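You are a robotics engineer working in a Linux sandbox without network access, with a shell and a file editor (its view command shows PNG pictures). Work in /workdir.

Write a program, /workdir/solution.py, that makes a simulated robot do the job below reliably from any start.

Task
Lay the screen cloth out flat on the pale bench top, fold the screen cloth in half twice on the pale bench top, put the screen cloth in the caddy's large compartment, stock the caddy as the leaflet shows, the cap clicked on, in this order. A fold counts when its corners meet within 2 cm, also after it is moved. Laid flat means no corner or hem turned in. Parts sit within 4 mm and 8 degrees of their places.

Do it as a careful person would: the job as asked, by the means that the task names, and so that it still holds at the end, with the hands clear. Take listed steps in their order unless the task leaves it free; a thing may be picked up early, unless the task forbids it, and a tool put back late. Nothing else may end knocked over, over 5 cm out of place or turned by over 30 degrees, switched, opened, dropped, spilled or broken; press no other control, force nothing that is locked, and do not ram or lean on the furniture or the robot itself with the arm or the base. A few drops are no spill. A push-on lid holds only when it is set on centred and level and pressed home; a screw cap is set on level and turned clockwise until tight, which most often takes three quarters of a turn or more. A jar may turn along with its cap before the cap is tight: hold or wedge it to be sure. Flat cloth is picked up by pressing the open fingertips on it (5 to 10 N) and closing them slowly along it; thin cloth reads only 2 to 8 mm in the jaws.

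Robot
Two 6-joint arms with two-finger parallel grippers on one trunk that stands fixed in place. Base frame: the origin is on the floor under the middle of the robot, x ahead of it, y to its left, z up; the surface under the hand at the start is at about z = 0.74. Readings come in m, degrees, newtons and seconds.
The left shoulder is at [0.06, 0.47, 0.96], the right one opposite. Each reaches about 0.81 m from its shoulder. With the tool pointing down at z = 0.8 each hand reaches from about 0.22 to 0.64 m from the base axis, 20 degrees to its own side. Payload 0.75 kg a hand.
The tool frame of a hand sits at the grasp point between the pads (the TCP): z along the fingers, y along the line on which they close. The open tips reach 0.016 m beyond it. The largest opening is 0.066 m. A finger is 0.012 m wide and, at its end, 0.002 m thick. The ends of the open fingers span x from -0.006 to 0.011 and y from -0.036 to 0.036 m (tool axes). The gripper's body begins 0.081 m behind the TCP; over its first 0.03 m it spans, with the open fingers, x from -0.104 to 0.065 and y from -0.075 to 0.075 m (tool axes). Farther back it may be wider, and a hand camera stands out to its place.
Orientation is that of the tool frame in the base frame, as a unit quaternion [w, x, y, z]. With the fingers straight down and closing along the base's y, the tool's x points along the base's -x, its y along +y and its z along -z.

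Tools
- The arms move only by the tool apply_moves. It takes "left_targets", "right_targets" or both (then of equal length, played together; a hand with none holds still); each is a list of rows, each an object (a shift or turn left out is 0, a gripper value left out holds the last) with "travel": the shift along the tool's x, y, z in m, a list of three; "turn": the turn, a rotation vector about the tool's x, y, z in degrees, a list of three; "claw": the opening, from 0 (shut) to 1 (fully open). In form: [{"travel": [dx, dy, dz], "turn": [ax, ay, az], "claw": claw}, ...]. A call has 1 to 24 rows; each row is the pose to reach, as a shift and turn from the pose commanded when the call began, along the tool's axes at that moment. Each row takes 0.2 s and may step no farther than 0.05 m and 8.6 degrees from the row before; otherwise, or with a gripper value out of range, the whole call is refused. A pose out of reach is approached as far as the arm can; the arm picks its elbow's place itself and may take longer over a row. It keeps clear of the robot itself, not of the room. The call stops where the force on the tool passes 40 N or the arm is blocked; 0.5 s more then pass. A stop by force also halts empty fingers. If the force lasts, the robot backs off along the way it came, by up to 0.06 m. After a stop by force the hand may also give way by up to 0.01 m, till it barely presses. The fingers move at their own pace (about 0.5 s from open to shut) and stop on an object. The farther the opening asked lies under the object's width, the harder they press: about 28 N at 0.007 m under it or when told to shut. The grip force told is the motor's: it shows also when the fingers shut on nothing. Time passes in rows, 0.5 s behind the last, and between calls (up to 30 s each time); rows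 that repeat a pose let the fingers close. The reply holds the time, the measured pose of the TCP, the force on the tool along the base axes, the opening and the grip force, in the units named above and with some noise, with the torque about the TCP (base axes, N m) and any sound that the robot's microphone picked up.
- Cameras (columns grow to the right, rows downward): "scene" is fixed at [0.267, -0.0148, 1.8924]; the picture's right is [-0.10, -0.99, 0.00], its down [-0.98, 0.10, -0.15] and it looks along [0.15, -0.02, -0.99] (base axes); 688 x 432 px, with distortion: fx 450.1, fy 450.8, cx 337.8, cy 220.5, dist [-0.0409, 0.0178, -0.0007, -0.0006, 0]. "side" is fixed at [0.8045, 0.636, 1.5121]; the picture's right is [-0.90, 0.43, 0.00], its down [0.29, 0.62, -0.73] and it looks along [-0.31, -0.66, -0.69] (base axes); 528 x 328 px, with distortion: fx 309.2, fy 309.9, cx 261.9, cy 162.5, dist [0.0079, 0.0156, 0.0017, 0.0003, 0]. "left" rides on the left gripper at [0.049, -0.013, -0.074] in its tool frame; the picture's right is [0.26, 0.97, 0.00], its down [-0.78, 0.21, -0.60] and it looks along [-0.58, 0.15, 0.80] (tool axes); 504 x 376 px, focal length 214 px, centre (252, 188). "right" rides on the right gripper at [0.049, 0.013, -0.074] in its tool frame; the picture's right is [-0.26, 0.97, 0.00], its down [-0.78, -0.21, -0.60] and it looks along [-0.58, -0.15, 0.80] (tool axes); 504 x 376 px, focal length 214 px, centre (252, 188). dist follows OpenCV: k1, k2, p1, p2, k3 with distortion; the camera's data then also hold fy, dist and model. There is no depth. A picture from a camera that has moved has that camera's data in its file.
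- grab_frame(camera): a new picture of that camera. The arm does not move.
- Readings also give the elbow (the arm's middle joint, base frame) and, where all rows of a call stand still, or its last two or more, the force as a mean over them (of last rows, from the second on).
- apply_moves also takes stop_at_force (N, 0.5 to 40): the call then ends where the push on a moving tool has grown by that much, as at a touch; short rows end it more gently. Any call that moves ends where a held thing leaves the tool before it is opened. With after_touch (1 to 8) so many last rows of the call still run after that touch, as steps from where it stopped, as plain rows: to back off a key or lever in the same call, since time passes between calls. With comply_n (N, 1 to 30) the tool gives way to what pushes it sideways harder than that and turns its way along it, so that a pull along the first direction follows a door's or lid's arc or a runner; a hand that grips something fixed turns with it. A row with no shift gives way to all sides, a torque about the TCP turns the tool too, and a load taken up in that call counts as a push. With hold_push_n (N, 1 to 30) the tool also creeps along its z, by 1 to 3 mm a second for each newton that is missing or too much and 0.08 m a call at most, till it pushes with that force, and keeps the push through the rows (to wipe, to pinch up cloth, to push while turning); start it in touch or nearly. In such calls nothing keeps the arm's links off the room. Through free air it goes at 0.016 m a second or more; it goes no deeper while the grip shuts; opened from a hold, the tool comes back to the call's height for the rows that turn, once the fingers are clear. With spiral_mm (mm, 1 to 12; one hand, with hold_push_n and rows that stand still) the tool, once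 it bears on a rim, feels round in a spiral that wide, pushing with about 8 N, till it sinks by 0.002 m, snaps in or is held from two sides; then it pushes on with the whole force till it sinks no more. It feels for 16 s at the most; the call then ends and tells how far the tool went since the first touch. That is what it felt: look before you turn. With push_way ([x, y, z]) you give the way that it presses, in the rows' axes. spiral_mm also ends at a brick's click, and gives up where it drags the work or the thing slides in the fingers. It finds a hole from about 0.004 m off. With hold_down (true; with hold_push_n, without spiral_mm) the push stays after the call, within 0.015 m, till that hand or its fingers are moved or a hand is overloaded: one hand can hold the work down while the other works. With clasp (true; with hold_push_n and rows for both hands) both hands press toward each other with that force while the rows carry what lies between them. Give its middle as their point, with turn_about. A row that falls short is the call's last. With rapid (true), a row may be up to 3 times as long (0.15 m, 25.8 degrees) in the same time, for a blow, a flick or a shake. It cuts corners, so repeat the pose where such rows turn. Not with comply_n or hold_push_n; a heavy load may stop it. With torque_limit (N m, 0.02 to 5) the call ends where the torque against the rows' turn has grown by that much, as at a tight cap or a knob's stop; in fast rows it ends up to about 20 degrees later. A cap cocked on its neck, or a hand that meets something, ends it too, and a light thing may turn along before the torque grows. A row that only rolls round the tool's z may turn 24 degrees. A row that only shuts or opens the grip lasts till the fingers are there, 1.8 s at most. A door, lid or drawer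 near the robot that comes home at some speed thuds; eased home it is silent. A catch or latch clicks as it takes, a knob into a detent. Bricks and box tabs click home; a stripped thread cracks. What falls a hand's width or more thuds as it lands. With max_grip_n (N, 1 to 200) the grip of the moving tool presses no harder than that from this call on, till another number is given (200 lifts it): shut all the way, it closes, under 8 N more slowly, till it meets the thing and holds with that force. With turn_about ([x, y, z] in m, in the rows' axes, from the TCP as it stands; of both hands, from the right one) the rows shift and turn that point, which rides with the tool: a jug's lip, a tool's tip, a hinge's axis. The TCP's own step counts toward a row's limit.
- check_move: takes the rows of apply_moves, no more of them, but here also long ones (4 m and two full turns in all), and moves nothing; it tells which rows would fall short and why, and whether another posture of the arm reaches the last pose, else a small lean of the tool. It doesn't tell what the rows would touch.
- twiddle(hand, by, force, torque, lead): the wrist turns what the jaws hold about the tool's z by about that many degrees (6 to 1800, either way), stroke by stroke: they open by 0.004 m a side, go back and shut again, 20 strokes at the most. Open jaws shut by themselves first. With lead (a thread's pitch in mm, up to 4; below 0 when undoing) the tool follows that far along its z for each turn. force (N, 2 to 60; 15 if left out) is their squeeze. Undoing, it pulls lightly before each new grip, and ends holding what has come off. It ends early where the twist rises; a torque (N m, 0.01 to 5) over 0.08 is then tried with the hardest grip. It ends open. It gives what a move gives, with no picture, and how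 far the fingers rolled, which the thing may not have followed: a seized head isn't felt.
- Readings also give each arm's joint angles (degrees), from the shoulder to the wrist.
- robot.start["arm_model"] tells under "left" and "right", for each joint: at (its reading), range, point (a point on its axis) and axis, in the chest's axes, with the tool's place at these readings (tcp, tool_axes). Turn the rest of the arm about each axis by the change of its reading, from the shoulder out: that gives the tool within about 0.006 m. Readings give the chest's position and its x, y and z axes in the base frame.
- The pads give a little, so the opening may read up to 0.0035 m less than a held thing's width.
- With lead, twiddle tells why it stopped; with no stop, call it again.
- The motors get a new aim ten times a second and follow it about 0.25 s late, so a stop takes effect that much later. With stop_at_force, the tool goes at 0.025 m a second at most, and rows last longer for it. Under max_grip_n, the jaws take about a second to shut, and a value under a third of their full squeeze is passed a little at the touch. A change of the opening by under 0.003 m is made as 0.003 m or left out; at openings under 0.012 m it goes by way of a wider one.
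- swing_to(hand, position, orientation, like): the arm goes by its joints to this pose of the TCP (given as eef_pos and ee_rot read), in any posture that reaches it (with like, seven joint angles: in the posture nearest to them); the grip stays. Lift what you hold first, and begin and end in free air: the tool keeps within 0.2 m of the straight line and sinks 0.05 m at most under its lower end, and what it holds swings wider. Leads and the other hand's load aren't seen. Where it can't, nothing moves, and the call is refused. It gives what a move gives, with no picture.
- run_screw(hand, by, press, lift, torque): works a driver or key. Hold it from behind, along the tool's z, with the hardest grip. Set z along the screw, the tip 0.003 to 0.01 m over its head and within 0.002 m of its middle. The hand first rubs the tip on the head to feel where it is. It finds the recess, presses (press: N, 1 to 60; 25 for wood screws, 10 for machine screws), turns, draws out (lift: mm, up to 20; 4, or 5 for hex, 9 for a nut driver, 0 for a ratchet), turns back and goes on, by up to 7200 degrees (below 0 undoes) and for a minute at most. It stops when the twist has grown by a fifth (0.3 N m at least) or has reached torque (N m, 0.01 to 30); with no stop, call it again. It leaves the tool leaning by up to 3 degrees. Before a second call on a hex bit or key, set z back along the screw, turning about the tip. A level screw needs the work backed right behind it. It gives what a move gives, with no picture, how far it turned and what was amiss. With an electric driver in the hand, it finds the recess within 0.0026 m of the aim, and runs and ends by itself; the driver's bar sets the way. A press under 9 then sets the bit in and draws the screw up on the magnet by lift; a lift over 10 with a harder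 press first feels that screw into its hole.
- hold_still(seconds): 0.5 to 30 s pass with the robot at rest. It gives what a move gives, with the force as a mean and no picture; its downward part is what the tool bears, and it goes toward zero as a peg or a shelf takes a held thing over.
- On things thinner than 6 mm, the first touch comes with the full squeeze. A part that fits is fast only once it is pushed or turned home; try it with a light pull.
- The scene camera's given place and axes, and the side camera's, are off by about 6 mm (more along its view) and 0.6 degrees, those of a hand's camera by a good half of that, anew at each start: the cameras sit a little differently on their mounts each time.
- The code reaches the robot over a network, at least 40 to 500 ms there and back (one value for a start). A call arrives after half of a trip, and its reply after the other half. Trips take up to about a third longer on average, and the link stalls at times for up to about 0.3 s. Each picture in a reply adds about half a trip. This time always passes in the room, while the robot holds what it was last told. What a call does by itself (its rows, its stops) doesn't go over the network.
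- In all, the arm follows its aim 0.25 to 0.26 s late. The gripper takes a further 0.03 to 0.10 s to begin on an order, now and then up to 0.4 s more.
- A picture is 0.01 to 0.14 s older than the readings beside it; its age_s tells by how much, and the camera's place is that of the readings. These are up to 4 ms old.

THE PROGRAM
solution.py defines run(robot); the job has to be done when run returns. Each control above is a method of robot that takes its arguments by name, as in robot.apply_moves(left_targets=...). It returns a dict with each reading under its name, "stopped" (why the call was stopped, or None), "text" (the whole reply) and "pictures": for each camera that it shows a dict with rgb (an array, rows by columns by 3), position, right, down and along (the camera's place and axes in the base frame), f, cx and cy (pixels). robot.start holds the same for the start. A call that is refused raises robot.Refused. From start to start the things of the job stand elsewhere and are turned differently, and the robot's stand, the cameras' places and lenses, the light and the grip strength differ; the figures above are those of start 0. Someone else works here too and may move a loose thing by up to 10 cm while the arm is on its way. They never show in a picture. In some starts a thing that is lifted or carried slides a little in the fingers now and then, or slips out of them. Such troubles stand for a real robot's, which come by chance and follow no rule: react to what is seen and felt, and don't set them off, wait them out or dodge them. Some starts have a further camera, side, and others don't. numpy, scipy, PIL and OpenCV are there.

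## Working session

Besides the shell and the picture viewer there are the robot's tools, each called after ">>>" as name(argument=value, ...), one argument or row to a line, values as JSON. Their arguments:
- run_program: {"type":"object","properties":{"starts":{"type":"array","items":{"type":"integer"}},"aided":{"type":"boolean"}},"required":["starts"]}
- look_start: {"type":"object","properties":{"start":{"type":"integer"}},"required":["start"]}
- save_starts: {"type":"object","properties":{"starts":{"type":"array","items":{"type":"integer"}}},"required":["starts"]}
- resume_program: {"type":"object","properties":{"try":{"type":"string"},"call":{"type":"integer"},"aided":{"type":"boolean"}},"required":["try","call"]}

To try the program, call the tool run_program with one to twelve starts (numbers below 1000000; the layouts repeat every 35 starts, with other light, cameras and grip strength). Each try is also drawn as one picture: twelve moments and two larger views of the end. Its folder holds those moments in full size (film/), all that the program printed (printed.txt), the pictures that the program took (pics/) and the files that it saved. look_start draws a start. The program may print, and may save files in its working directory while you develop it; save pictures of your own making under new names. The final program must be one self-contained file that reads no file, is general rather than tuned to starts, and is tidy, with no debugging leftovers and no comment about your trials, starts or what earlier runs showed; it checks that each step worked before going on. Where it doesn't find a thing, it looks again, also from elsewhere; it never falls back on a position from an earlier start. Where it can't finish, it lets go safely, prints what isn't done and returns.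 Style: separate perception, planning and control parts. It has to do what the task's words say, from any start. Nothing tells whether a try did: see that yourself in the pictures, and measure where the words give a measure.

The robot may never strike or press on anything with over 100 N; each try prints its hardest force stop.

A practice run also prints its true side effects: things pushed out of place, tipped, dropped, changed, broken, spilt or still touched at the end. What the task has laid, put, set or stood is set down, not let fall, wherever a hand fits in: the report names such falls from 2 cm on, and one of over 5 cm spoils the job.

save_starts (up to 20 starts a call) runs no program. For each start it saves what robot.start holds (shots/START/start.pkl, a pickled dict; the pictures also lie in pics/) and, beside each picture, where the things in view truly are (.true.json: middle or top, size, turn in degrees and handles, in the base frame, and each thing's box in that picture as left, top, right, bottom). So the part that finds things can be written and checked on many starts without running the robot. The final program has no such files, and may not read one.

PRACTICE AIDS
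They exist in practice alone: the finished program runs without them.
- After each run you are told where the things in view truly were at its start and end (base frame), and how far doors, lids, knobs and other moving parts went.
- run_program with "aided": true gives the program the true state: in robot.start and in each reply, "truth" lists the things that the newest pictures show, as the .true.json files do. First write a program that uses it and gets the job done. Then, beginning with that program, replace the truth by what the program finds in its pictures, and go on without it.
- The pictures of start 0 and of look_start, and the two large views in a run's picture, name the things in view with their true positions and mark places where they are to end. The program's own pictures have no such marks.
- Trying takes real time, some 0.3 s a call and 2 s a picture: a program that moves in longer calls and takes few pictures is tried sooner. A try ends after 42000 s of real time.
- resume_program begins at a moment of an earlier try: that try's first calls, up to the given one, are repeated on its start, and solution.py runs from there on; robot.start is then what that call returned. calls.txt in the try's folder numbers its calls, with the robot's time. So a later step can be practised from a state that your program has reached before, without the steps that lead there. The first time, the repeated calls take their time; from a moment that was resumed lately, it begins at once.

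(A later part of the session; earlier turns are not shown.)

```bash
cd /workdir/dev; cat > a93.py <<'EOF'
import glob,re,collections,sys,numpy as np,pickle
np.set_printoptions(precision=1,suppress=True,linewidth=200)
DY={'screen cleaner':76.2,'dusting brush':28.2,'swab tube':-14.8,'air bulb':-72,'pump cap':76.2}
R=collections.defaultdict(list)
for d in sorted(sum([glob.glob('/workdir/runs/%s_*'%r) for r in sys.argv[1:]],[])):
    k=sorted(glob.glob(d+'/k*.pkl'))
    if not k: continue
    T=pickle.load(open(k[-1],'rb'))['truth']; c=T["caddy's large compartment"]; c=1000*np.array((c.get('centre') or c.get('top'))[:2])
    L=open(d+'/log.txt').read().split('\n')
    for i,l in enumerate(L):
        m=re.search(r'\] take (\w+ \w+) (\w+) (\d+) (\S+) (\S+)',l)
        if m: part=m.group(1); lean=int(m.group(3)); put=m.group(5); n=0
        m=re.search(r'\] above (\[.*?\]) TRUE\((\[.*?\]) foot (\S+) tilt (\d+)',l)
        if m:
            rd=np.array(eval(m.group(1))); tr=np.array(eval(m.group(2)))-c-[139,DY[part]]
            s=next(x for x in L[i+1:] if 'sunk' in x); s=re.search(r'sunk \S+ (\[.*?\]) \[(.*?)\].*tilt (\d+)',s)
            R[part].append((d[-3:],n,lean,put,rd,tr,int(m.group(4)),np.array(eval(s.group(1))),int(s.group(3)))); n+=1
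for p,r in R.items():
    print(p)
    for x in r:
        if x[1]<3 and p!='pump cap': print('  ',x[0],x[1],'lean',x[2],'put',x[3],'read',x[4],'true',x[5],'bias',x[5]-x[4][:2],'tilt',x[6],'sunk',x[7],x[8])
    B=np.array([x[5]-x[4][:2] for x in r if x[6]<=1]); print('  bias',B.mean(0),B.std(0),len(B))
EOF
python3 a93.py 113; grep -n "ease_down" ../src/*.py
```

```text
screen cleaner
   171 0 lean 0 put 15 read [-1.3 -0.6  2.8] true [-1.  -1.2] bias [ 0.3 -0.6] tilt 0 sunk [ 0.2  0.7 -9.4] 0
   175 0 lean 0 put 15 read [-3.  -0.   2.9] true [-3.  -0.2] bias [ 0.  -0.2] tilt 1 sunk [ 1.5  0.2 -7. ] 1
   500 0 lean 38 put 345 read [-1.1 -1.4  2.8] true [-3.  -1.2] bias [-1.9  0.2] tilt 3 sunk [ 2.1  1.  -6.5] 1
   501 0 lean 45 put 45 read [1.1 0.2 3.4] true [-2.  -1.2] bias [-3.1 -1.4] tilt 5 sunk [-1.3 -0.9 -9. ] 4
   502 0 lean 0 put 15 read [-0.8  0.7  3.5] true [-1.  -0.2] bias [-0.2 -0.9] tilt 0 sunk [-0.2  0.6 -7.6] 1
   503 0 lean 0 put 0 read [-0.5  0.6  2.8] true [-1.  -1.2] bias [-0.5 -1.8] tilt 1 sunk [ 0.9  0.4 -8.2] 1
   504 0 lean 0 put 15 read [-3.1  0.4  0.5] true [-3.  -0.2] bias [ 0.1 -0.6] tilt 0 sunk [-0.3  0.  -7.6] 1
   505 0 lean 0 put 15 read [-0.4 -0.5  3. ] true [-1.  -0.2] bias [-0.6  0.3] tilt 1 sunk [ 0.3 -0.1 -7.8] 1
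   506 0 lean 0 put 0 read [-2.7  0.2  1.7] true [-1.  -0.2] bias [ 1.7 -0.4] tilt 1 sunk [ 1.   0.2 -7.3] 0
   507 0 lean 30 put 45 read [ 0.7 -0.8  3.2] true [-3.  -4.2] bias [-3.7 -3.4] tilt 4 sunk [-0.9 -0.3 -9.4] 5
   508 0 lean 45 put 45 read [-0.6  2.5  2.8] true [-5.  -0.2] bias [-4.4 -2.7] tilt 5 sunk [ -0.9  -0.8 -11.1] 6
   509 0 lean 0 put 0 read [-0.7  0.4  3.3] true [0.  0.8] bias [0.7 0.4] tilt 0 sunk [ 0.2  0.4 -9.2] 0
  bias [ 0.2 -0.5] [0.7 0.7] 8
pump cap
  bias [ 1.1 -0.1] [0.7 0.8] 27
dusting brush
   171 0 lean 45 put 75 read [-1.3  0.8  0.1] true [-1.  -0.2] bias [ 0.3 -1. ] tilt 1 sunk [ 0.7  0.7 -6.2] 1
   175 0 lean 38 put 75 read [-1.5  0.8  2.7] true [-3.  -1.2] bias [-1.5 -2. ] tilt 1 sunk [ 0.1  0.8 -7.8] 2
   500 0 lean 45 put 75 read [-1.7  2.5  2.3] true [-3.   0.8] bias [-1.3 -1.7] tilt 0 sunk [ 1.1  0.9 -8.4] 1
   501 0 lean 38 put 75 read [-2.4  2.6  1.7] true [-2.   1.8] bias [ 0.4 -0.8] tilt 1 sunk [-0.8  0.5 -9.1] 1
   502 0 lean 38 put 75 read [1.4 0.6 5.5] true [ 0.  -1.2] bias [-1.4 -1.8] tilt 1 sunk [ 0.7  0.4 -7.4] 1
   504 0 lean 38 put 60 read [-1.9  1.7  1.7] true [-1.   1.8] bias [0.9 0.1] tilt 2 sunk [ 0.8  0.1 -8.2] 1
   505 0 lean 38 put 60 read [-0.8  0.1  2.4] true [-2.  -2.2] bias [-1.2 -2.3] tilt 2 sunk [-0.5 -0.8 -9.2] 3
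   506 0 lean 38 put 60 read [0.1 1.5 4.1] true [-1.  -0.2] bias [-1.1 -1.7] tilt 1 sunk [ 0.2 -0.7 -9.5] 2
   507 0 lean 38 put 75 read [-2.1  0.3  2.4] true [-2.  -1.2] bias [ 0.1 -1.5] tilt 1 sunk [ 2.6  4.3 -1.6] 7
   507 1 lean 38 put 75 read [-3.5 -0.9  1.2] true [-5.  -4.2] bias [-1.5 -3.3] tilt 1 sunk [ 2.   2.2 -0.2] 3
   507 2 lean 38 put 75 read [-1.   3.2  2.7] true [-3.   0.8] bias [-2.  -2.4] tilt 1 sunk [ -2.   -0.7 -10. ] 5
   508 0 lean 38 put 75 read [-0.2  1.8  4.4] true [-2.  -0.2] bias [-1.8 -2. ] tilt 1 sunk [ 0.1 -1.  -9.7] 3
  bias [-1.  -1.8] [0.9 0.7] 10
swab tube
   171 0 lean 0 put 75 read [-0.3  0.4  4. ] true [ 0.  -0.2] bias [ 0.3 -0.6] tilt 0 sunk [ 0.7  0.1 -8. ] 0
   175 0 lean 22 put 75 read [ 1.4 -1.3  4.7] true [ 2.  -2.2] bias [ 0.6 -0.9] tilt 1 sunk [ 0.2  0.1 -9.8] 2
   500 0 lean 0 put 75 read [-1.9  0.9  1.4] true [-2.  -0.2] bias [-0.1 -1.1] tilt 1 sunk [ 1.1  1.4 -4.1] 1
   500 1 lean 0 put 75 read [-2.6 -0.1  3.9] true [-3.  -1.2] bias [-0.4 -1.1] tilt 1 sunk [ 3.2  1.8 -2.6] 4
   500 2 lean 0 put 75 read [-1.7  0.5  1.3] true [-2.   0.8] bias [-0.3  0.3] tilt 1 sunk [ 1.4 -0.8 -8.4] 1
   501 0 lean 0 put 75 read [-0.2 -0.1  3.7] true [-1.  -0.2] bias [-0.8 -0.1] tilt 1 sunk [ 0.2  0.1 -8.3] 1
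   502 0 lean 0 put 75 read [-3.1  0.5  1.1] true [-1.  -1.2] bias [ 2.1 -1.7] tilt 2 sunk [ 2.4  2.  -4.7] 2
   504 0 lean 12 put 60 read [-2.   0.3  2.1] true [-2.   0.8] bias [0.  0.5] tilt 0 sunk [ 1.5 -0.1 -7.6] 1
   505 0 lean 0 put 75 read [-0.1 -0.4  4.3] true [ 0.  -1.2] bias [ 0.1 -0.8] tilt 1 sunk [ 0.2  0.3 -8.5] 1
   506 0 lean 0 put 285 read [-0.4  0.7  3.4] true [0.  0.8] bias [0.4 0.1] tilt 1 sunk [ 0.7  0.5 -7.4] 0
   507 0 lean 12 put 75 read [-3.2  1.2  1.5] true [-3.   0.8] bias [ 0.2 -0.4] tilt 0 sunk [ 2.4  1.3 -3.7] 1
   507 1 lean 12 put 75 read [-2.6  1.3  3. ] true [-2.   0.8] bias [ 0.6 -0.5] tilt 1 sunk [ 1.1  0.7 -8.2] 1
   508 0 lean 12 put 60 read [-1.9  0.2  3.1] true [ 0.  -0.2] bias [ 1.9 -0.4] tilt 1 sunk [ 5.5 -0.9 -2.2] 1
   508 1 lean 12 put 60 read [-2.5  0.2  1.6] true [-2.  -0.2] bias [ 0.5 -0.4] tilt 1 sunk [ 1.4  0.1 -7. ] 1
  bias [ 0.2 -0.4] [0.6 0.5] 13
air bulb
   171 0 lean 12 put 45 read [-1.3  0.5  1.7] true [-4.  0.] bias [-2.7 -0.5] tilt 1 sunk [ 1.4  0.7 -7.5] 1
   175 0 lean 12 put 45 read [0.8 1.4 3.4] true [-1.  0.] bias [-1.8 -1.4] tilt 0 sunk [ 0.8 -0.1 -6.5] 0
   500 0 lean 12 put 45 read [-0.4  3.   3.1] true [-2.  0.] bias [-1.6 -3. ] tilt 2 sunk [ 2.5 -0.1 -5.9] 1
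   501 0 lean 12 put 45 read [-0.6 -1.5  2.3] true [ 0. -2.] bias [ 0.6 -0.5] tilt 2 sunk [ 2.6  3.1 -2.5] 10
   501 1 lean 12 put 45 read [-2.1 -0.7  4.7] true [-4. -3.] bias [-1.9 -2.3] tilt 1 sunk [ 5.1  2.5 -1.6] 6
   501 2 lean 12 put 45 read [-0.8  2.7  3. ] true [-5.  1.] bias [-4.2 -1.7] tilt 2 sunk [ 0.1  0.1 -6. ] 3
   502 0 lean 12 put 45 read [-3.   0.2  1.5] true [-3. -1.] bias [ 0.  -1.2] tilt 1 sunk [ 3.2 -0.2 -6.9] 0
   504 0 lean 22 put 45 read [-2.1  2.   1.2] true [-3.  0.] bias [-0.9 -2. ] tilt 1 sunk [-0.3  1.7 -9.4] 1
   505 0 lean 22 put 45 read [-0.3  0.6  3.4] true [-2. -2.] bias [-1.7 -2.6] tilt 2 sunk [ 0.6  1.5 -8. ] 2
   506 0 lean 30 put 45 read [-0.4  1.   2. ] true [-2.  0.] bias [-1.6 -1. ] tilt 1 sunk [ 0.6  1.3 -8.5] 1
   507 0 lean 22 put 45 read [0.  0.2 2.8] true [-1. -1.] bias [-1.  -1.2] tilt 1 sunk [ 0.7  1.4 -8.2] 0
   508 0 lean 38 put 45 read [-2.3  1.3  1.2] true [-4. -1.] bias [-1.7 -2.3] tilt 1 sunk [ 2.2  0.4 -5.8] 0
  bias [-1.5 -1.5] [0.8 0.6] 8
../src/50_control.py:258:    def ease_down(self, side, pose, tries=3):
../src/50_control.py:267:            self.ease_down(side, pose, tries - 1)
../src/52_part_skills.py:118:        self.rig.ease_down(self.side, self.pose_for(foot + UP * 0.004))
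../src/52_part_skills.py:184:            self.rig.ease_down(self.side, self.pose_for(aim + UP * 0.003))
../src/52_part_skills.py:212:    rig.ease_down("right", pose.shifted(UP * 0.004))
```

```bash
cd /workdir/dev; cat > e2.py <<'EOF'
from ed import sub,cut
cut('src/50_control.py','    def ease_down(','    def grip(','''    def ease_down(self, side, pose, tolerance=0.003, tries=3):
        """Come down to a pose in free air by small steps, trimming the command after each; anew if the hand ends off it.
        The way is aslant, so that each joint keeps turning one way and its friction stays the same."""
        arm = self.arms[side]
        slope = at_height(0.35 * direction(heading(pose.place - SHOULDER[side]) + 35), 1)
        self.move(side, pose.shifted(slope * 0.012), speed=0.05)
        for height in (0.008, 0.005, 0.0025, 0.0):
            before, station = arm.joints, pose.shifted(slope * height)
            self.play({side: straight(arm.goal, station, speed=0.04) + [station]})
            error = arm.aim - arm.joints
            ahead = (abs(arm.joints - before) < 0.03) & (error * arm.way < 0)
            log('ease', height, mm(arm.pose.tip - station.tip), 'err', error.round(2), 'moved', (arm.joints - before).round(2), 'way', arm.way.round(1), 'trim', arm.trim.round(2))  #D
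            arm.trim -= np.clip(0.9 * error, -0.4, 0.4) * ~ahead
        if tries > 1 and length((arm.pose.tip - pose.tip) * [1, 1, 0.5]) > tolerance:
            log('ease again')  #D
            self.ease_down(side, pose, tolerance, tries - 1)

''')
sub('src/52_part_skills.py',
('''NUDGES = [(-0.7, 0), (-3, 0), (-1, 2), (-1, -2), (1.8, 0),      # mm away from the shoulder and across, to find a hole
          (1, 3), (1, -3), (-4, 3), (-4, -3)]
''','''NUDGES = [(0, 0), (-1.5, 0), (0, 1.5), (1.5, 0), (0, -1.5),      # mm away from the shoulder and across, to find a hole
          (-2.5, 2.5), (2.5, 2.5), (-2.5, -2.5), (2.5, -2.5)]
SEEMS_AHEAD = {BOTTLE: 0, CAP: -1.2, BRUSH: 1.1, TUBE: 0.3, BULB: 1.6}      # mm by which a held part's foot seems too far off
'''),
('''            aim += at_height(0.0015 * self.arm.goal.axes[:, 2], 0)       # seen aslant, the foot seems too far ahead
''','''            aim[:2] += (1.5 * self.arm.goal.axes[:2, 2] + SEEMS_AHEAD[self.part] * direction(self.plan.put_yaw)) / 1000
'''),
('self.rig.ease_down(self.side, self.pose_for(aim + UP * 0.003))','self.rig.ease_down(self.side, self.pose_for(aim + UP * 0.0025), tolerance=0.001)'),
("log('above', mm(self.foot - hole), true_part","log('aim', mm(aim - hole)); log('above', mm(self.foot - hole), true_part"),
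('''    rig.move("right", pose.shifted(UP * 0.016))
''',''))
sub('src/24_bench.py',
('''        """The part, if a picture from close by shows it in its place."""
        seat = self.seat(part)
''','''        """The part, if a picture from close by shows it in its place. The cap may sit cocked until it is pressed home."""
        seat, slack = self.seat(part), 2.5 if part is CAP else 1
'''),
('''        return seen if seen.score > part.crisp and length(seen.middle - seat.middle) < 0.007 and seen.tilt < 7 else None''',
'''        in_place = length(seen.middle - seat.middle) < 0.007 * slack and seen.tilt < 7 * slack
        return seen if in_place and seen.score > part.crisp else None'''))
sub('src/23_things_view.py',('0.016, 0.53, 88','0.016, 0.5, 88'))
cut('src/62_part_jobs.py','def click_cap(','def see_seated(','''def click_cap(rig, bench, cap):
    """Press on the cap right over the collar, which also sets it straight, until it is heard to click."""
    for _ in range(4):
        if "snap" in rig.heard or press_cap(rig, at_height(cap.foot, bench.seat(CAP).at(CAP.height)[2])):
            return
        cap = see_seated(rig, bench, CAP) or cap
    raise Trouble("the cap does not click on")


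''')
sub('src/62_part_jobs.py',('click_cap(rig, seen)','click_cap(rig, bench, seen)'))
EOF
python3 e2.py; cat > t15.py <<'EOF'
_gets=Handler.gets_down
def gets_down(self,rim,depth):
    ok=_gets(self,rim,depth)
    if depth==0.009:
        self.count=getattr(self,'count',0)+1
        log('TRIAL',self.part.name,self.count,ok)
        if self.count<(5 if self.part is CAP else 2): return False
    return ok
Handler.gets_down=gets_down
_sink=Handler.sink
OLDN=list(NUDGES)
def sink(self,*a):
    NUDGES[:]=[(0,0)]*(4 if self.part is CAP else 1)+OLDN
    return _sink(self,*a)
Handler.sink=sink
EOF
python3 build.py dbg.py t14.py t15.py; python3 und.py | head; grep -n "def at_height" -A5 ../src/10_geometry.py; grep -n "put_yaw" ../src/32_plan_parts.py | head
```

```text
66:def at_height(points, z):
67-    places = np.asarray(points, float)[..., :2]
68-    return np.concatenate([places, np.full_like(places[..., :1], z)], -1)
69-
70-
71-def hand_axes(yaw, lean=0.0):
78:    put_yaw: float
98:        plans = [(Transfer(errors.side, lean, yaw, goal, put_yaw, cost + put_cost + (lean / (11 if on_bottle else 40)) ** 2), hand)
99:                 for lean, yaw, cost, hand in takes for put_cost, put_yaw in puts[lean]]
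101:            if can_turn(errors, hand, grasp_pose(goal, plan.put_yaw, plan.lean).shifted(UP * 0.044)):
python3.13: can't open file '/workdir/dev/und.py': [Errno 2] No such file or directory
```

```bash
cd /workdir; ls; ls dev | tr '\n' ' '; find . -name "und*.py" -not -path "./runs/*"
```

```text
dev
pics
runs
shots
solution.py
src
src_ctx16
src_ctx17
src_ctx18
src_ctx20
src_ctx21
src_ctx23
src_ctx26
src_ctx27
start0
view
a1.py a10.py a11.py a12.py a13.py a14.py a15.py a16.py a17.py a18.py a19.py a2.py a20.py a21.py a22.py a23.py a24.py a25.py a26.py a27.py a28.py a29.py a3.py a30.py a31.py a32.py a33.py a34.py a35.py a36.py a37.py a38.py a39.py a4.py a40.py a41.py a42.py a43.py a44.py a45.py a46.py a47.py a48.py a5.py a6.py a7.py a8.py a9.py a93.py build.py c1.py cal.py calviews.py count d10.py d11.py d12.py d13.py d9.py d_.py data.py dbg.py dry.py e1.py e10.py e11.py e12.py e13.py e14.py e15.py e16.py e17.py e18.py e19.py e2.py e20.py e3.py e30.py e31.py e32.py e33.py e34.py e4.py e40.py e41.py e5.py e6.py e7.py e8.py e9.py ed.py eg.py eh.py f.sh f0.txt f12.txt f2.py fake.py fing.py fit.py kd.py kin.py lag.py lay.py lg.sh lib.py lib_old.py m1.py m2.py m3.py m4.py m5.py prof.py r.sh r0.txt r12.txt reg.py reg0.pkl reg12.pkl show.py show2.py src_051 src_053 src_054 src_055 src_065 src_066 sum4.py sum5.py sum6.py t1.py t10.py t11.py t12.py t13.py t14.py t15.py t16.py t17.py t18.py t19.py t2.py t20.py t21.py t22.py t23.py t3.py t4.py t5.py t6.py t7.py t8.py t9.py tcal.py util.py var.py views0.pkl views12.pkl views3.pkl x.py x1.py x2.py x3.py x4.py x5.py z.py zc.py zk.py zz.py 
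```

>>> run_program(
  starts=[171,503,509,508,504,510,511,512,513,514,515,516],
  aided=true,
)

```text
start 171: the program ran to its end; ended at 826 s after 480 calls; force stops 0; side effects: none; picture: runs/114_start171/film.png
truly, at the start (base frame, m): screen cloth middle [0.43, 0.144, 0.76], its own corners [[0.538, 0.116, 0.754], [0.482, 0.168, 0.741], [0.39, 0.232, 0.742], [0.359, 0.028, 0.741]], 26% lying open; pale bench top top [0.645, -0.14, 0.74], turned 90.0 degrees; caddy's large compartment top [0.464, -0.435, 0.744], turned -90.0 degrees; screen cleaner middle [0.528, 0.086, 0.799], turned 174.0 degrees; dusting brush middle [0.32, 0.204, 0.8], turned -90.0 degrees; swab tube middle [0.284, 0.364, 0.785], turned 49.0 degrees; air bulb middle [0.423, -0.087, 0.801], turned 106.0 degrees; pump cap middle [0.287, 0.031, 0.755], turned 123.0 degrees; supplies tray middle [0.32, 0.199, 0.749], turned -90.0 degrees
truly, at the end (base frame, m): screen cloth middle [0.43, 0.144, 0.76], its own corners [[0.538, 0.116, 0.754], [0.482, 0.168, 0.741], [0.39, 0.232, 0.742], [0.359, 0.028, 0.741]], 26% lying open; pale bench top top [0.645, -0.14, 0.74], turned 90.0 degrees; caddy's large compartment top [0.464, -0.435, 0.744], turned -90.0 degrees; screen cleaner middle [0.604, -0.359, 0.803], turned 114.0 degrees; dusting brush middle [0.603, -0.406, 0.8], turned -94.0 degrees; swab tube middle [0.604, -0.45, 0.789], turned 37.0 degrees; air bulb middle [0.603, -0.506, 0.805], turned 107.0 degrees; pump cap middle [0.604, -0.359, 0.852], turned 89.0 degrees; supplies tray middle [0.32, 0.199, 0.749], turned -90.0 degrees
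The job is done.

start 503: the program ran to its end; ended at 716 s after 438 calls; force stops 0; side effects: none; picture: runs/114_start503/film.png
truly, at the start (base frame, m): screen cloth middle [0.449, 0.064, 0.76], its own corners [[0.562, 0.034, 0.748], [0.526, 0.066, 0.741], [0.411, 0.156, 0.741], [0.365, -0.052, 0.756]], 31% lying open; pale bench top top [0.645, -0.19, 0.74], turned 90.0 degrees; caddy's large compartment top [0.464, -0.485, 0.744], turned -90.0 degrees; screen cleaner middle [0.316, 0.169, 0.803], turned -154.0 degrees; dusting brush middle [0.326, 0.107, 0.8], turned -91.0 degrees; swab tube middle [0.415, 0.219, 0.785], turned -88.0 degrees; air bulb middle [0.552, -0.05, 0.801], turned -76.0 degrees; pump cap middle [0.551, 0.151, 0.755], turned 159.0 degrees; supplies tray middle [0.326, 0.102, 0.749], turned -91.0 degrees
truly, at the end (base frame, m): screen cloth middle [0.449, 0.063, 0.76], its own corners [[0.559, 0.035, 0.749], [0.53, 0.064, 0.741], [0.414, 0.157, 0.741], [0.367, -0.053, 0.745]], 31% lying open; pale bench top top [0.645, -0.19, 0.74], turned 90.0 degrees; caddy's large compartment top [0.464, -0.485, 0.744], turned -90.0 degrees; screen cleaner middle [0.603, -0.409, 0.803], turned 132.0 degrees; dusting brush middle [0.603, -0.457, 0.8], turned -90.0 degrees; swab tube middle [0.603, -0.5, 0.789], turned 107.0 degrees; air bulb middle [0.603, -0.556, 0.805], turned -77.0 degrees; pump cap middle [0.603, -0.409, 0.852], turned 74.0 degrees; supplies tray middle [0.326, 0.102, 0.749], turned -91.0 degrees
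The job is done.

start 509: the program ran to its end; ended at 762 s after 436 calls; force stops 0; side effects: none; picture: runs/114_start509/film.png
truly, at the start (base frame, m): screen cloth middle [0.438, 0.072, 0.758], its own corners [[0.557, 0.074, 0.752], [0.485, 0.112, 0.742], [0.398, 0.177, 0.741], [0.415, -0.048, 0.768]], 30% lying open; pale bench top top [0.645, -0.19, 0.74], turned 90.0 degrees; caddy's large compartment top [0.464, -0.485, 0.744], turned -90.0 degrees; screen cleaner middle [0.344, 0.313, 0.799], turned -1.0 degrees; dusting brush middle [0.33, 0.135, 0.8], turned -90.0 degrees; swab tube middle [0.478, 0.137, 0.785], turned 43.0 degrees; air bulb middle [0.485, 0.197, 0.801], turned -95.0 degrees; pump cap middle [0.517, 0.028, 0.755], turned 122.0 degrees; supplies tray middle [0.33, 0.13, 0.749], turned -90.0 degrees
truly, at the end (base frame, m): screen cloth middle [0.435, 0.071, 0.757], its own corners [[0.556, 0.076, 0.75], [0.485, 0.111, 0.743], [0.408, 0.179, 0.742], [0.417, -0.046, 0.768]], 31% lying open; pale bench top top [0.645, -0.19, 0.74], turned 90.0 degrees; caddy's large compartment top [0.464, -0.485, 0.744], turned -90.0 degrees; screen cleaner middle [0.603, -0.409, 0.803], turned -89.0 degrees; dusting brush middle [0.603, -0.457, 0.8], turned -119.0 degrees; swab tube middle [0.603, -0.5, 0.789], turned 117.0 degrees; air bulb middle [0.603, -0.556, 0.805], turned -141.0 degrees; pump cap middle [0.603, -0.409, 0.852], turned 68.0 degrees; supplies tray middle [0.33, 0.13, 0.749], turned -90.0 degrees
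The job is done.

start 508: the program ran to its end; ended at 762 s after 387 calls; force stops 0; side effects: none; picture: runs/114_start508/film.png
truly, at the start (base frame, m): screen cloth middle [0.55, 0.182, 0.757], its own corners [[0.665, 0.164, 0.752], [0.611, 0.192, 0.741], [0.502, 0.275, 0.741], [0.504, 0.053, 0.742]], 30% lying open; pale bench top top [0.695, -0.09, 0.74], turned 90.0 degrees; caddy's large compartment top [0.514, -0.385, 0.744], turned -90.0 degrees; screen cleaner middle [0.561, 0.044, 0.799], turned -12.0 degrees; dusting brush middle [0.368, 0.259, 0.8], turned -90.0 degrees; swab tube middle [0.471, 0.228, 0.785], turned 160.0 degrees; air bulb middle [0.368, 0.158, 0.805], turned -90.0 degrees; pump cap middle [0.473, -0.036, 0.755], turned 38.0 degrees; supplies tray middle [0.368, 0.254, 0.749], turned -90.0 degrees
truly, at the end (base frame, m): screen cloth middle [0.55, 0.182, 0.757], its own corners [[0.665, 0.164, 0.752], [0.611, 0.192, 0.741], [0.502, 0.275, 0.741], [0.504, 0.053, 0.742]], 30% lying open; pale bench top top [0.695, -0.09, 0.74], turned 90.0 degrees; caddy's large compartment top [0.514, -0.385, 0.744], turned -90.0 degrees; screen cleaner middle [0.653, -0.309, 0.803], turned -12.0 degrees; dusting brush middle [0.654, -0.357, 0.8], turned -132.0 degrees; swab tube middle [0.653, -0.4, 0.789], turned 130.0 degrees; air bulb middle [0.653, -0.456, 0.805], turned -104.0 degrees; pump cap middle [0.653, -0.309, 0.852], turned 2.0 degrees; supplies tray middle [0.368, 0.254, 0.749], turned -90.0 degrees
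The job is done.

start 504: the program ran to its end; ended at 813 s after 448 calls; force stops 0; side effects: none; picture: runs/114_start504/film.png
truly, at the start (base frame, m): screen cloth middle [0.519, 0.09, 0.757], its own corners [[0.632, 0.109, 0.747], [0.574, 0.131, 0.741], [0.459, 0.154, 0.741], [0.518, -0.058, 0.755]], 33% lying open; pale bench top top [0.645, -0.14, 0.74], turned 90.0 degrees; caddy's large compartment top [0.464, -0.435, 0.744], turned -90.0 degrees; screen cleaner middle [0.312, 0.353, 0.799], turned -164.0 degrees; dusting brush middle [0.318, 0.165, 0.8], turned -92.0 degrees; swab tube middle [0.295, 0.08, 0.789], turned -117.0 degrees; air bulb middle [0.409, 0.055, 0.801], turned 52.0 degrees; pump cap middle [0.501, 0.192, 0.755], turned 163.0 degrees; supplies tray middle [0.317, 0.16, 0.749], turned -92.0 degrees
truly, at the end (base frame, m): screen cloth middle [0.522, 0.084, 0.757], its own corners [[0.632, 0.109, 0.747], [0.574, 0.132, 0.741], [0.472, 0.171, 0.741], [0.524, -0.06, 0.743]], 31% lying open; pale bench top top [0.645, -0.14, 0.74], turned 90.0 degrees; caddy's large compartment top [0.464, -0.435, 0.744], turned -90.0 degrees; screen cleaner middle [0.603, -0.359, 0.803], turned 135.0 degrees; dusting brush middle [0.603, -0.407, 0.8], turned -120.0 degrees; swab tube middle [0.324, 0.1, 0.757], turned -21.0 degrees; air bulb middle [0.437, 0.239, 0.801], turned 37.0 degrees; pump cap middle [0.603, -0.359, 0.852], turned 87.0 degrees; supplies tray middle [0.317, 0.16, 0.749], turned -92.0 degrees
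Stopped: no hand can get at the swab tube.
Not done: put the swab tube in its place; put the air bulb in its place.

start 510: the program ran to its end; ended at 857 s after 448 calls; force stops 0; side effects: none; picture: runs/114_start510/film.png
truly, at the start (base frame, m): screen cloth middle [0.515, 0.148, 0.762], its own corners [[0.613, 0.182, 0.747], [0.561, 0.202, 0.741], [0.436, 0.192, 0.741], [0.546, 0.012, 0.748]], 24% lying open; pale bench top top [0.645, -0.14, 0.74], turned 90.0 degrees; caddy's large compartment top [0.464, -0.435, 0.744], turned -90.0 degrees; screen cleaner middle [0.472, -0.044, 0.799], turned 45.0 degrees; dusting brush middle [0.312, 0.182, 0.8], turned -87.0 degrees; swab tube middle [0.42, 0.362, 0.785], turned -159.0 degrees; air bulb middle [0.309, 0.033, 0.801], turned 146.0 degrees; pump cap middle [0.322, 0.261, 0.759], turned -81.0 degrees; supplies tray middle [0.312, 0.177, 0.749], turned -87.0 degrees
truly, at the end (base frame, m): screen cloth middle [0.515, 0.148, 0.762], its own corners [[0.613, 0.182, 0.747], [0.561, 0.202, 0.741], [0.436, 0.192, 0.741], [0.546, 0.012, 0.748]], 24% lying open; pale bench top top [0.645, -0.14, 0.74], turned 90.0 degrees; caddy's large compartment top [0.463, -0.435, 0.744], turned -90.0 degrees; screen cleaner middle [0.602, -0.359, 0.803], turned 21.0 degrees; dusting brush middle [0.602, -0.406, 0.8], turned -87.0 degrees; swab tube middle [0.602, -0.45, 0.789], turned 173.0 degrees; air bulb middle [0.602, -0.506, 0.805], turned 116.0 degrees; pump cap middle [0.602, -0.359, 0.852], turned -32.0 degrees; supplies tray middle [0.312, 0.177, 0.749], turned -87.0 degrees
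The job is done.

start 511: the program ran to its end; ended at 826 s after 450 calls; force stops 0; side effects: none; picture: runs/114_start511/film.png
truly, at the start (base frame, m): screen cloth middle [0.585, 0.149, 0.774], its own corners [[0.683, 0.144, 0.745], [0.622, 0.161, 0.741], [0.483, 0.164, 0.741], [0.573, 0.072, 0.764]], 19% lying open; pale bench top top [0.695, -0.09, 0.74], turned 90.0 degrees; caddy's large compartment top [0.514, -0.385, 0.744], turned -90.0 degrees; screen cleaner middle [0.466, 0.236, 0.799], turned 12.0 degrees; dusting brush middle [0.369, 0.205, 0.8], turned -94.0 degrees; swab tube middle [0.408, 0.392, 0.785], turned -117.0 degrees; air bulb middle [0.559, 0.123, 0.801], turned -115.0 degrees; pump cap middle [0.535, -0.017, 0.755], turned -63.0 degrees; supplies tray middle [0.369, 0.2, 0.749], turned -94.0 degrees
truly, at the end (base frame, m): screen cloth middle [0.466, 0.006, 0.757], its own corners [[0.6, 0.008, 0.741], [0.534, 0.151, 0.743], [0.403, 0.039, 0.741], [0.383, -0.058, 0.741]], 37% lying open; pale bench top top [0.695, -0.09, 0.74], turned 90.0 degrees; caddy's large compartment top [0.514, -0.385, 0.744], turned -90.0 degrees; screen cleaner middle [0.653, -0.309, 0.803], turned -48.0 degrees; dusting brush middle [0.652, -0.357, 0.8], turned -107.0 degrees; swab tube middle [0.653, -0.4, 0.789], turned -162.0 degrees; air bulb middle [0.396, -0.039, 0.801], turned 169.0 degrees; pump cap middle [0.653, -0.309, 0.852], turned -90.0 degrees; supplies tray middle [0.369, 0.2, 0.749], turned -94.0 degrees
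Stopped: the air bulb cannot be found.
Not done: put the air bulb in its place.

start 512: the program ran to its end; ended at 720 s after 383 calls; force stops 0; side effects: none; picture: runs/114_start512/film.png
truly, at the start (base frame, m): screen cloth middle [0.508, 0.104, 0.765], its own corners [[0.615, 0.109, 0.749], [0.547, 0.141, 0.741], [0.426, 0.148, 0.745], [0.516, -0.021, 0.778]], 24% lying open; pale bench top top [0.595, -0.19, 0.74], turned 90.0 degrees; caddy's large compartment top [0.414, -0.485, 0.744], turned -90.0 degrees; screen cleaner middle [0.45, 0.04, 0.799], turned -1.0 degrees; dusting brush middle [0.272, 0.123, 0.8], turned -93.0 degrees; swab tube middle [0.412, 0.281, 0.785], turned 41.0 degrees; air bulb middle [0.341, -0.064, 0.801], turned 13.0 degrees; pump cap middle [0.357, 0.244, 0.755], turned 87.0 degrees; supplies tray middle [0.272, 0.118, 0.749], turned -93.0 degrees
truly, at the end (base frame, m): screen cloth middle [0.5, 0.103, 0.759], its own corners [[0.615, 0.109, 0.749], [0.547, 0.141, 0.741], [0.424, 0.148, 0.743], [0.454, -0.039, 0.765]], 29% lying open; pale bench top top [0.595, -0.19, 0.74], turned 90.0 degrees; caddy's large compartment top [0.414, -0.485, 0.744], turned -90.0 degrees; screen cleaner middle [0.553, -0.409, 0.803], turned -17.0 degrees; dusting brush middle [0.553, -0.457, 0.8], turned -122.0 degrees; swab tube middle [0.554, -0.5, 0.789], turned -139.0 degrees; air bulb middle [0.554, -0.556, 0.805], turned -2.0 degrees; pump cap middle [0.553, -0.409, 0.852], turned 14.0 degrees; supplies tray middle [0.272, 0.119, 0.749], turned -93.0 degrees
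The job is done.

start 513: the program ran to its end; ended at 715 s after 429 calls; force stops 0; side effects: none; picture: runs/114_start513/film.png
truly, at the start (base frame, m): screen cloth middle [0.434, 0.211, 0.759], its own corners [[0.535, 0.227, 0.753], [0.468, 0.253, 0.741], [0.368, 0.291, 0.743], [0.44, 0.08, 0.742]], 26% lying open; pale bench top top [0.595, -0.09, 0.74], turned 90.0 degrees; caddy's large compartment top [0.414, -0.385, 0.744], turned -90.0 degrees; screen cleaner middle [0.37, 0.041, 0.799], turned 70.0 degrees; dusting brush middle [0.265, 0.25, 0.8], turned -88.0 degrees; swab tube middle [0.369, 0.384, 0.785], turned 10.0 degrees; air bulb middle [0.421, 0.297, 0.801], turned -167.0 degrees; pump cap middle [0.316, 0.369, 0.755], turned 144.0 degrees; supplies tray middle [0.266, 0.245, 0.749], turned -88.0 degrees; cleaning caddy middle [0.45, -0.385, 0.758], turned -90.0 degrees; caddy leaflet middle [0.779, -0.082, 0.873], turned -96.0 degrees
truly, at the end (base frame, m): screen cloth middle [0.369, 0.022, 0.753], its own corners [[0.409, 0.155, 0.741], [0.356, 0.127, 0.741], [0.29, 0.002, 0.741], [0.42, -0.072, 0.742]], 29% lying open; pale bench top top [0.595, -0.09, 0.74], turned 90.0 degrees; caddy's large compartment top [0.414, -0.385, 0.744], turned -90.0 degrees; screen cleaner middle [0.553, -0.309, 0.803], turned 40.0 degrees; dusting brush middle [0.553, -0.356, 0.8], turned -114.0 degrees; swab tube middle [0.554, -0.399, 0.789], turned 11.0 degrees; air bulb middle [0.552, -0.457, 0.805], turned 120.0 degrees; pump cap middle [0.553, -0.309, 0.852], turned -3.0 degrees; supplies tray middle [0.264, 0.245, 0.749], turned -88.0 degrees
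The job is done.

start 514: the program ran to its end; ended at 1032 s after 632 calls; force stops 0; side effects: none; picture: runs/114_start514/film.png
truly, at the start (base frame, m): screen cloth middle [0.471, 0.124, 0.76], its own corners [[0.578, 0.102, 0.745], [0.537, 0.136, 0.742], [0.422, 0.21, 0.741], [0.431, -0.008, 0.741]], 29% lying open; pale bench top top [0.645, -0.19, 0.74], turned 90.0 degrees; caddy's large compartment top [0.464, -0.485, 0.744], turned -90.0 degrees; screen cleaner middle [0.43, 0.305, 0.799], turned 41.0 degrees; dusting brush middle [0.336, 0.113, 0.8], turned -92.0 degrees; swab tube middle [0.365, 0.273, 0.785], turned -72.0 degrees; air bulb middle [0.314, 0.028, 0.805], turned 87.0 degrees; pump cap middle [0.497, 0.04, 0.755], turned 147.0 degrees; supplies tray middle [0.336, 0.108, 0.749], turned -92.0 degrees
truly, at the end (base frame, m): screen cloth middle [0.47, 0.123, 0.758], its own corners [[0.578, 0.102, 0.745], [0.537, 0.136, 0.742], [0.406, 0.214, 0.741], [0.431, -0.009, 0.741]], 30% lying open; pale bench top top [0.645, -0.19, 0.74], turned 90.0 degrees; caddy's large compartment top [0.464, -0.485, 0.744], turned -90.0 degrees; screen cleaner middle [0.603, -0.409, 0.803], turned -82.0 degrees; dusting brush middle [0.603, -0.457, 0.8], turned -94.0 degrees; swab tube middle [0.603, -0.5, 0.789], turned 121.0 degrees; air bulb middle [0.602, -0.557, 0.805], turned 73.0 degrees; pump cap middle [0.603, -0.409, 0.852], turned -166.0 degrees; supplies tray middle [0.336, 0.108, 0.749], turned -92.0 degrees
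The job is done.

start 515: the program ran to its end; ended at 873 s after 547 calls; force stops 0; side effects: none; picture: runs/114_start515/film.png
truly, at the start (base frame, m): screen cloth middle [0.532, 0.21, 0.762], its own corners [[0.637, 0.179, 0.75], [0.595, 0.22, 0.741], [0.477, 0.302, 0.741], [0.563, 0.14, 0.741]], 25% lying open; pale bench top top [0.645, -0.09, 0.74], turned 90.0 degrees; caddy's large compartment top [0.464, -0.385, 0.744], turned -90.0 degrees; screen cleaner middle [0.472, 0.315, 0.8], turned 57.0 degrees; dusting brush middle [0.329, 0.242, 0.8], turned -92.0 degrees; swab tube middle [0.492, 0.125, 0.785], turned -173.0 degrees; air bulb middle [0.394, 0.019, 0.801], turned 157.0 degrees; pump cap middle [0.422, 0.381, 0.755], turned 161.0 degrees; supplies tray middle [0.329, 0.237, 0.749], turned -92.0 degrees
truly, at the end (base frame, m): screen cloth middle [0.532, 0.21, 0.763], its own corners [[0.637, 0.179, 0.75], [0.595, 0.22, 0.741], [0.477, 0.303, 0.741], [0.563, 0.14, 0.741]], 25% lying open; pale bench top top [0.645, -0.09, 0.74], turned 90.0 degrees; caddy's large compartment top [0.464, -0.385, 0.744], turned -90.0 degrees; screen cleaner middle [0.603, -0.309, 0.803], turned -19.0 degrees; dusting brush middle [0.602, -0.357, 0.8], turned -136.0 degrees; swab tube middle [0.603, -0.401, 0.789], turned 111.0 degrees; air bulb middle [0.602, -0.457, 0.805], turned 142.0 degrees; pump cap middle [0.603, -0.309, 0.852], turned 61.0 degrees; supplies tray middle [0.329, 0.237, 0.749], turned -92.0 degrees
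The job is done.

start 516: the program ran to its end; ended at 962 s after 464 calls; force stops 0; side effects: none; picture: runs/114_start516/film.png
truly, at the start (base frame, m): screen cloth middle [0.519, 0.275, 0.761], its own corners [[0.626, 0.253, 0.75], [0.586, 0.287, 0.741], [0.459, 0.374, 0.742], [0.515, 0.193, 0.741]], 23% lying open; pale bench top top [0.645, -0.04, 0.74], turned 90.0 degrees; caddy's large compartment top [0.464, -0.335, 0.744], turned -90.0 degrees; screen cleaner middle [0.27, 0.394, 0.799], turned -34.0 degrees; dusting brush middle [0.33, 0.285, 0.8], turned -90.0 degrees; swab tube middle [0.273, 0.091, 0.785], turned 179.0 degrees; air bulb middle [0.436, 0.095, 0.801], turned -47.0 degrees; pump cap middle [0.271, 0.293, 0.755], turned -131.0 degrees; supplies tray middle [0.33, 0.28, 0.749], turned -90.0 degrees; cleaning caddy middle [0.5, -0.335, 0.758], turned -90.0 degrees
truly, at the end (base frame, m): screen cloth middle [0.519, 0.275, 0.761], its own corners [[0.626, 0.253, 0.75], [0.586, 0.287, 0.741], [0.459, 0.374, 0.742], [0.515, 0.193, 0.741]], 23% lying open; pale bench top top [0.645, -0.04, 0.74], turned 90.0 degrees; caddy's large compartment top [0.464, -0.335, 0.744], turned -90.0 degrees; screen cleaner middle [0.603, -0.259, 0.803], turned -138.0 degrees; dusting brush middle [0.603, -0.307, 0.8], turned -151.0 degrees; swab tube middle [0.603, -0.35, 0.789], turned 179.0 degrees; air bulb middle [0.603, -0.407, 0.805], turned -61.0 degrees; pump cap middle [0.603, -0.259, 0.852], turned -151.0 degrees; supplies tray middle [0.33, 0.28, 0.749], turned -90.0 degrees
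The job is done.
```

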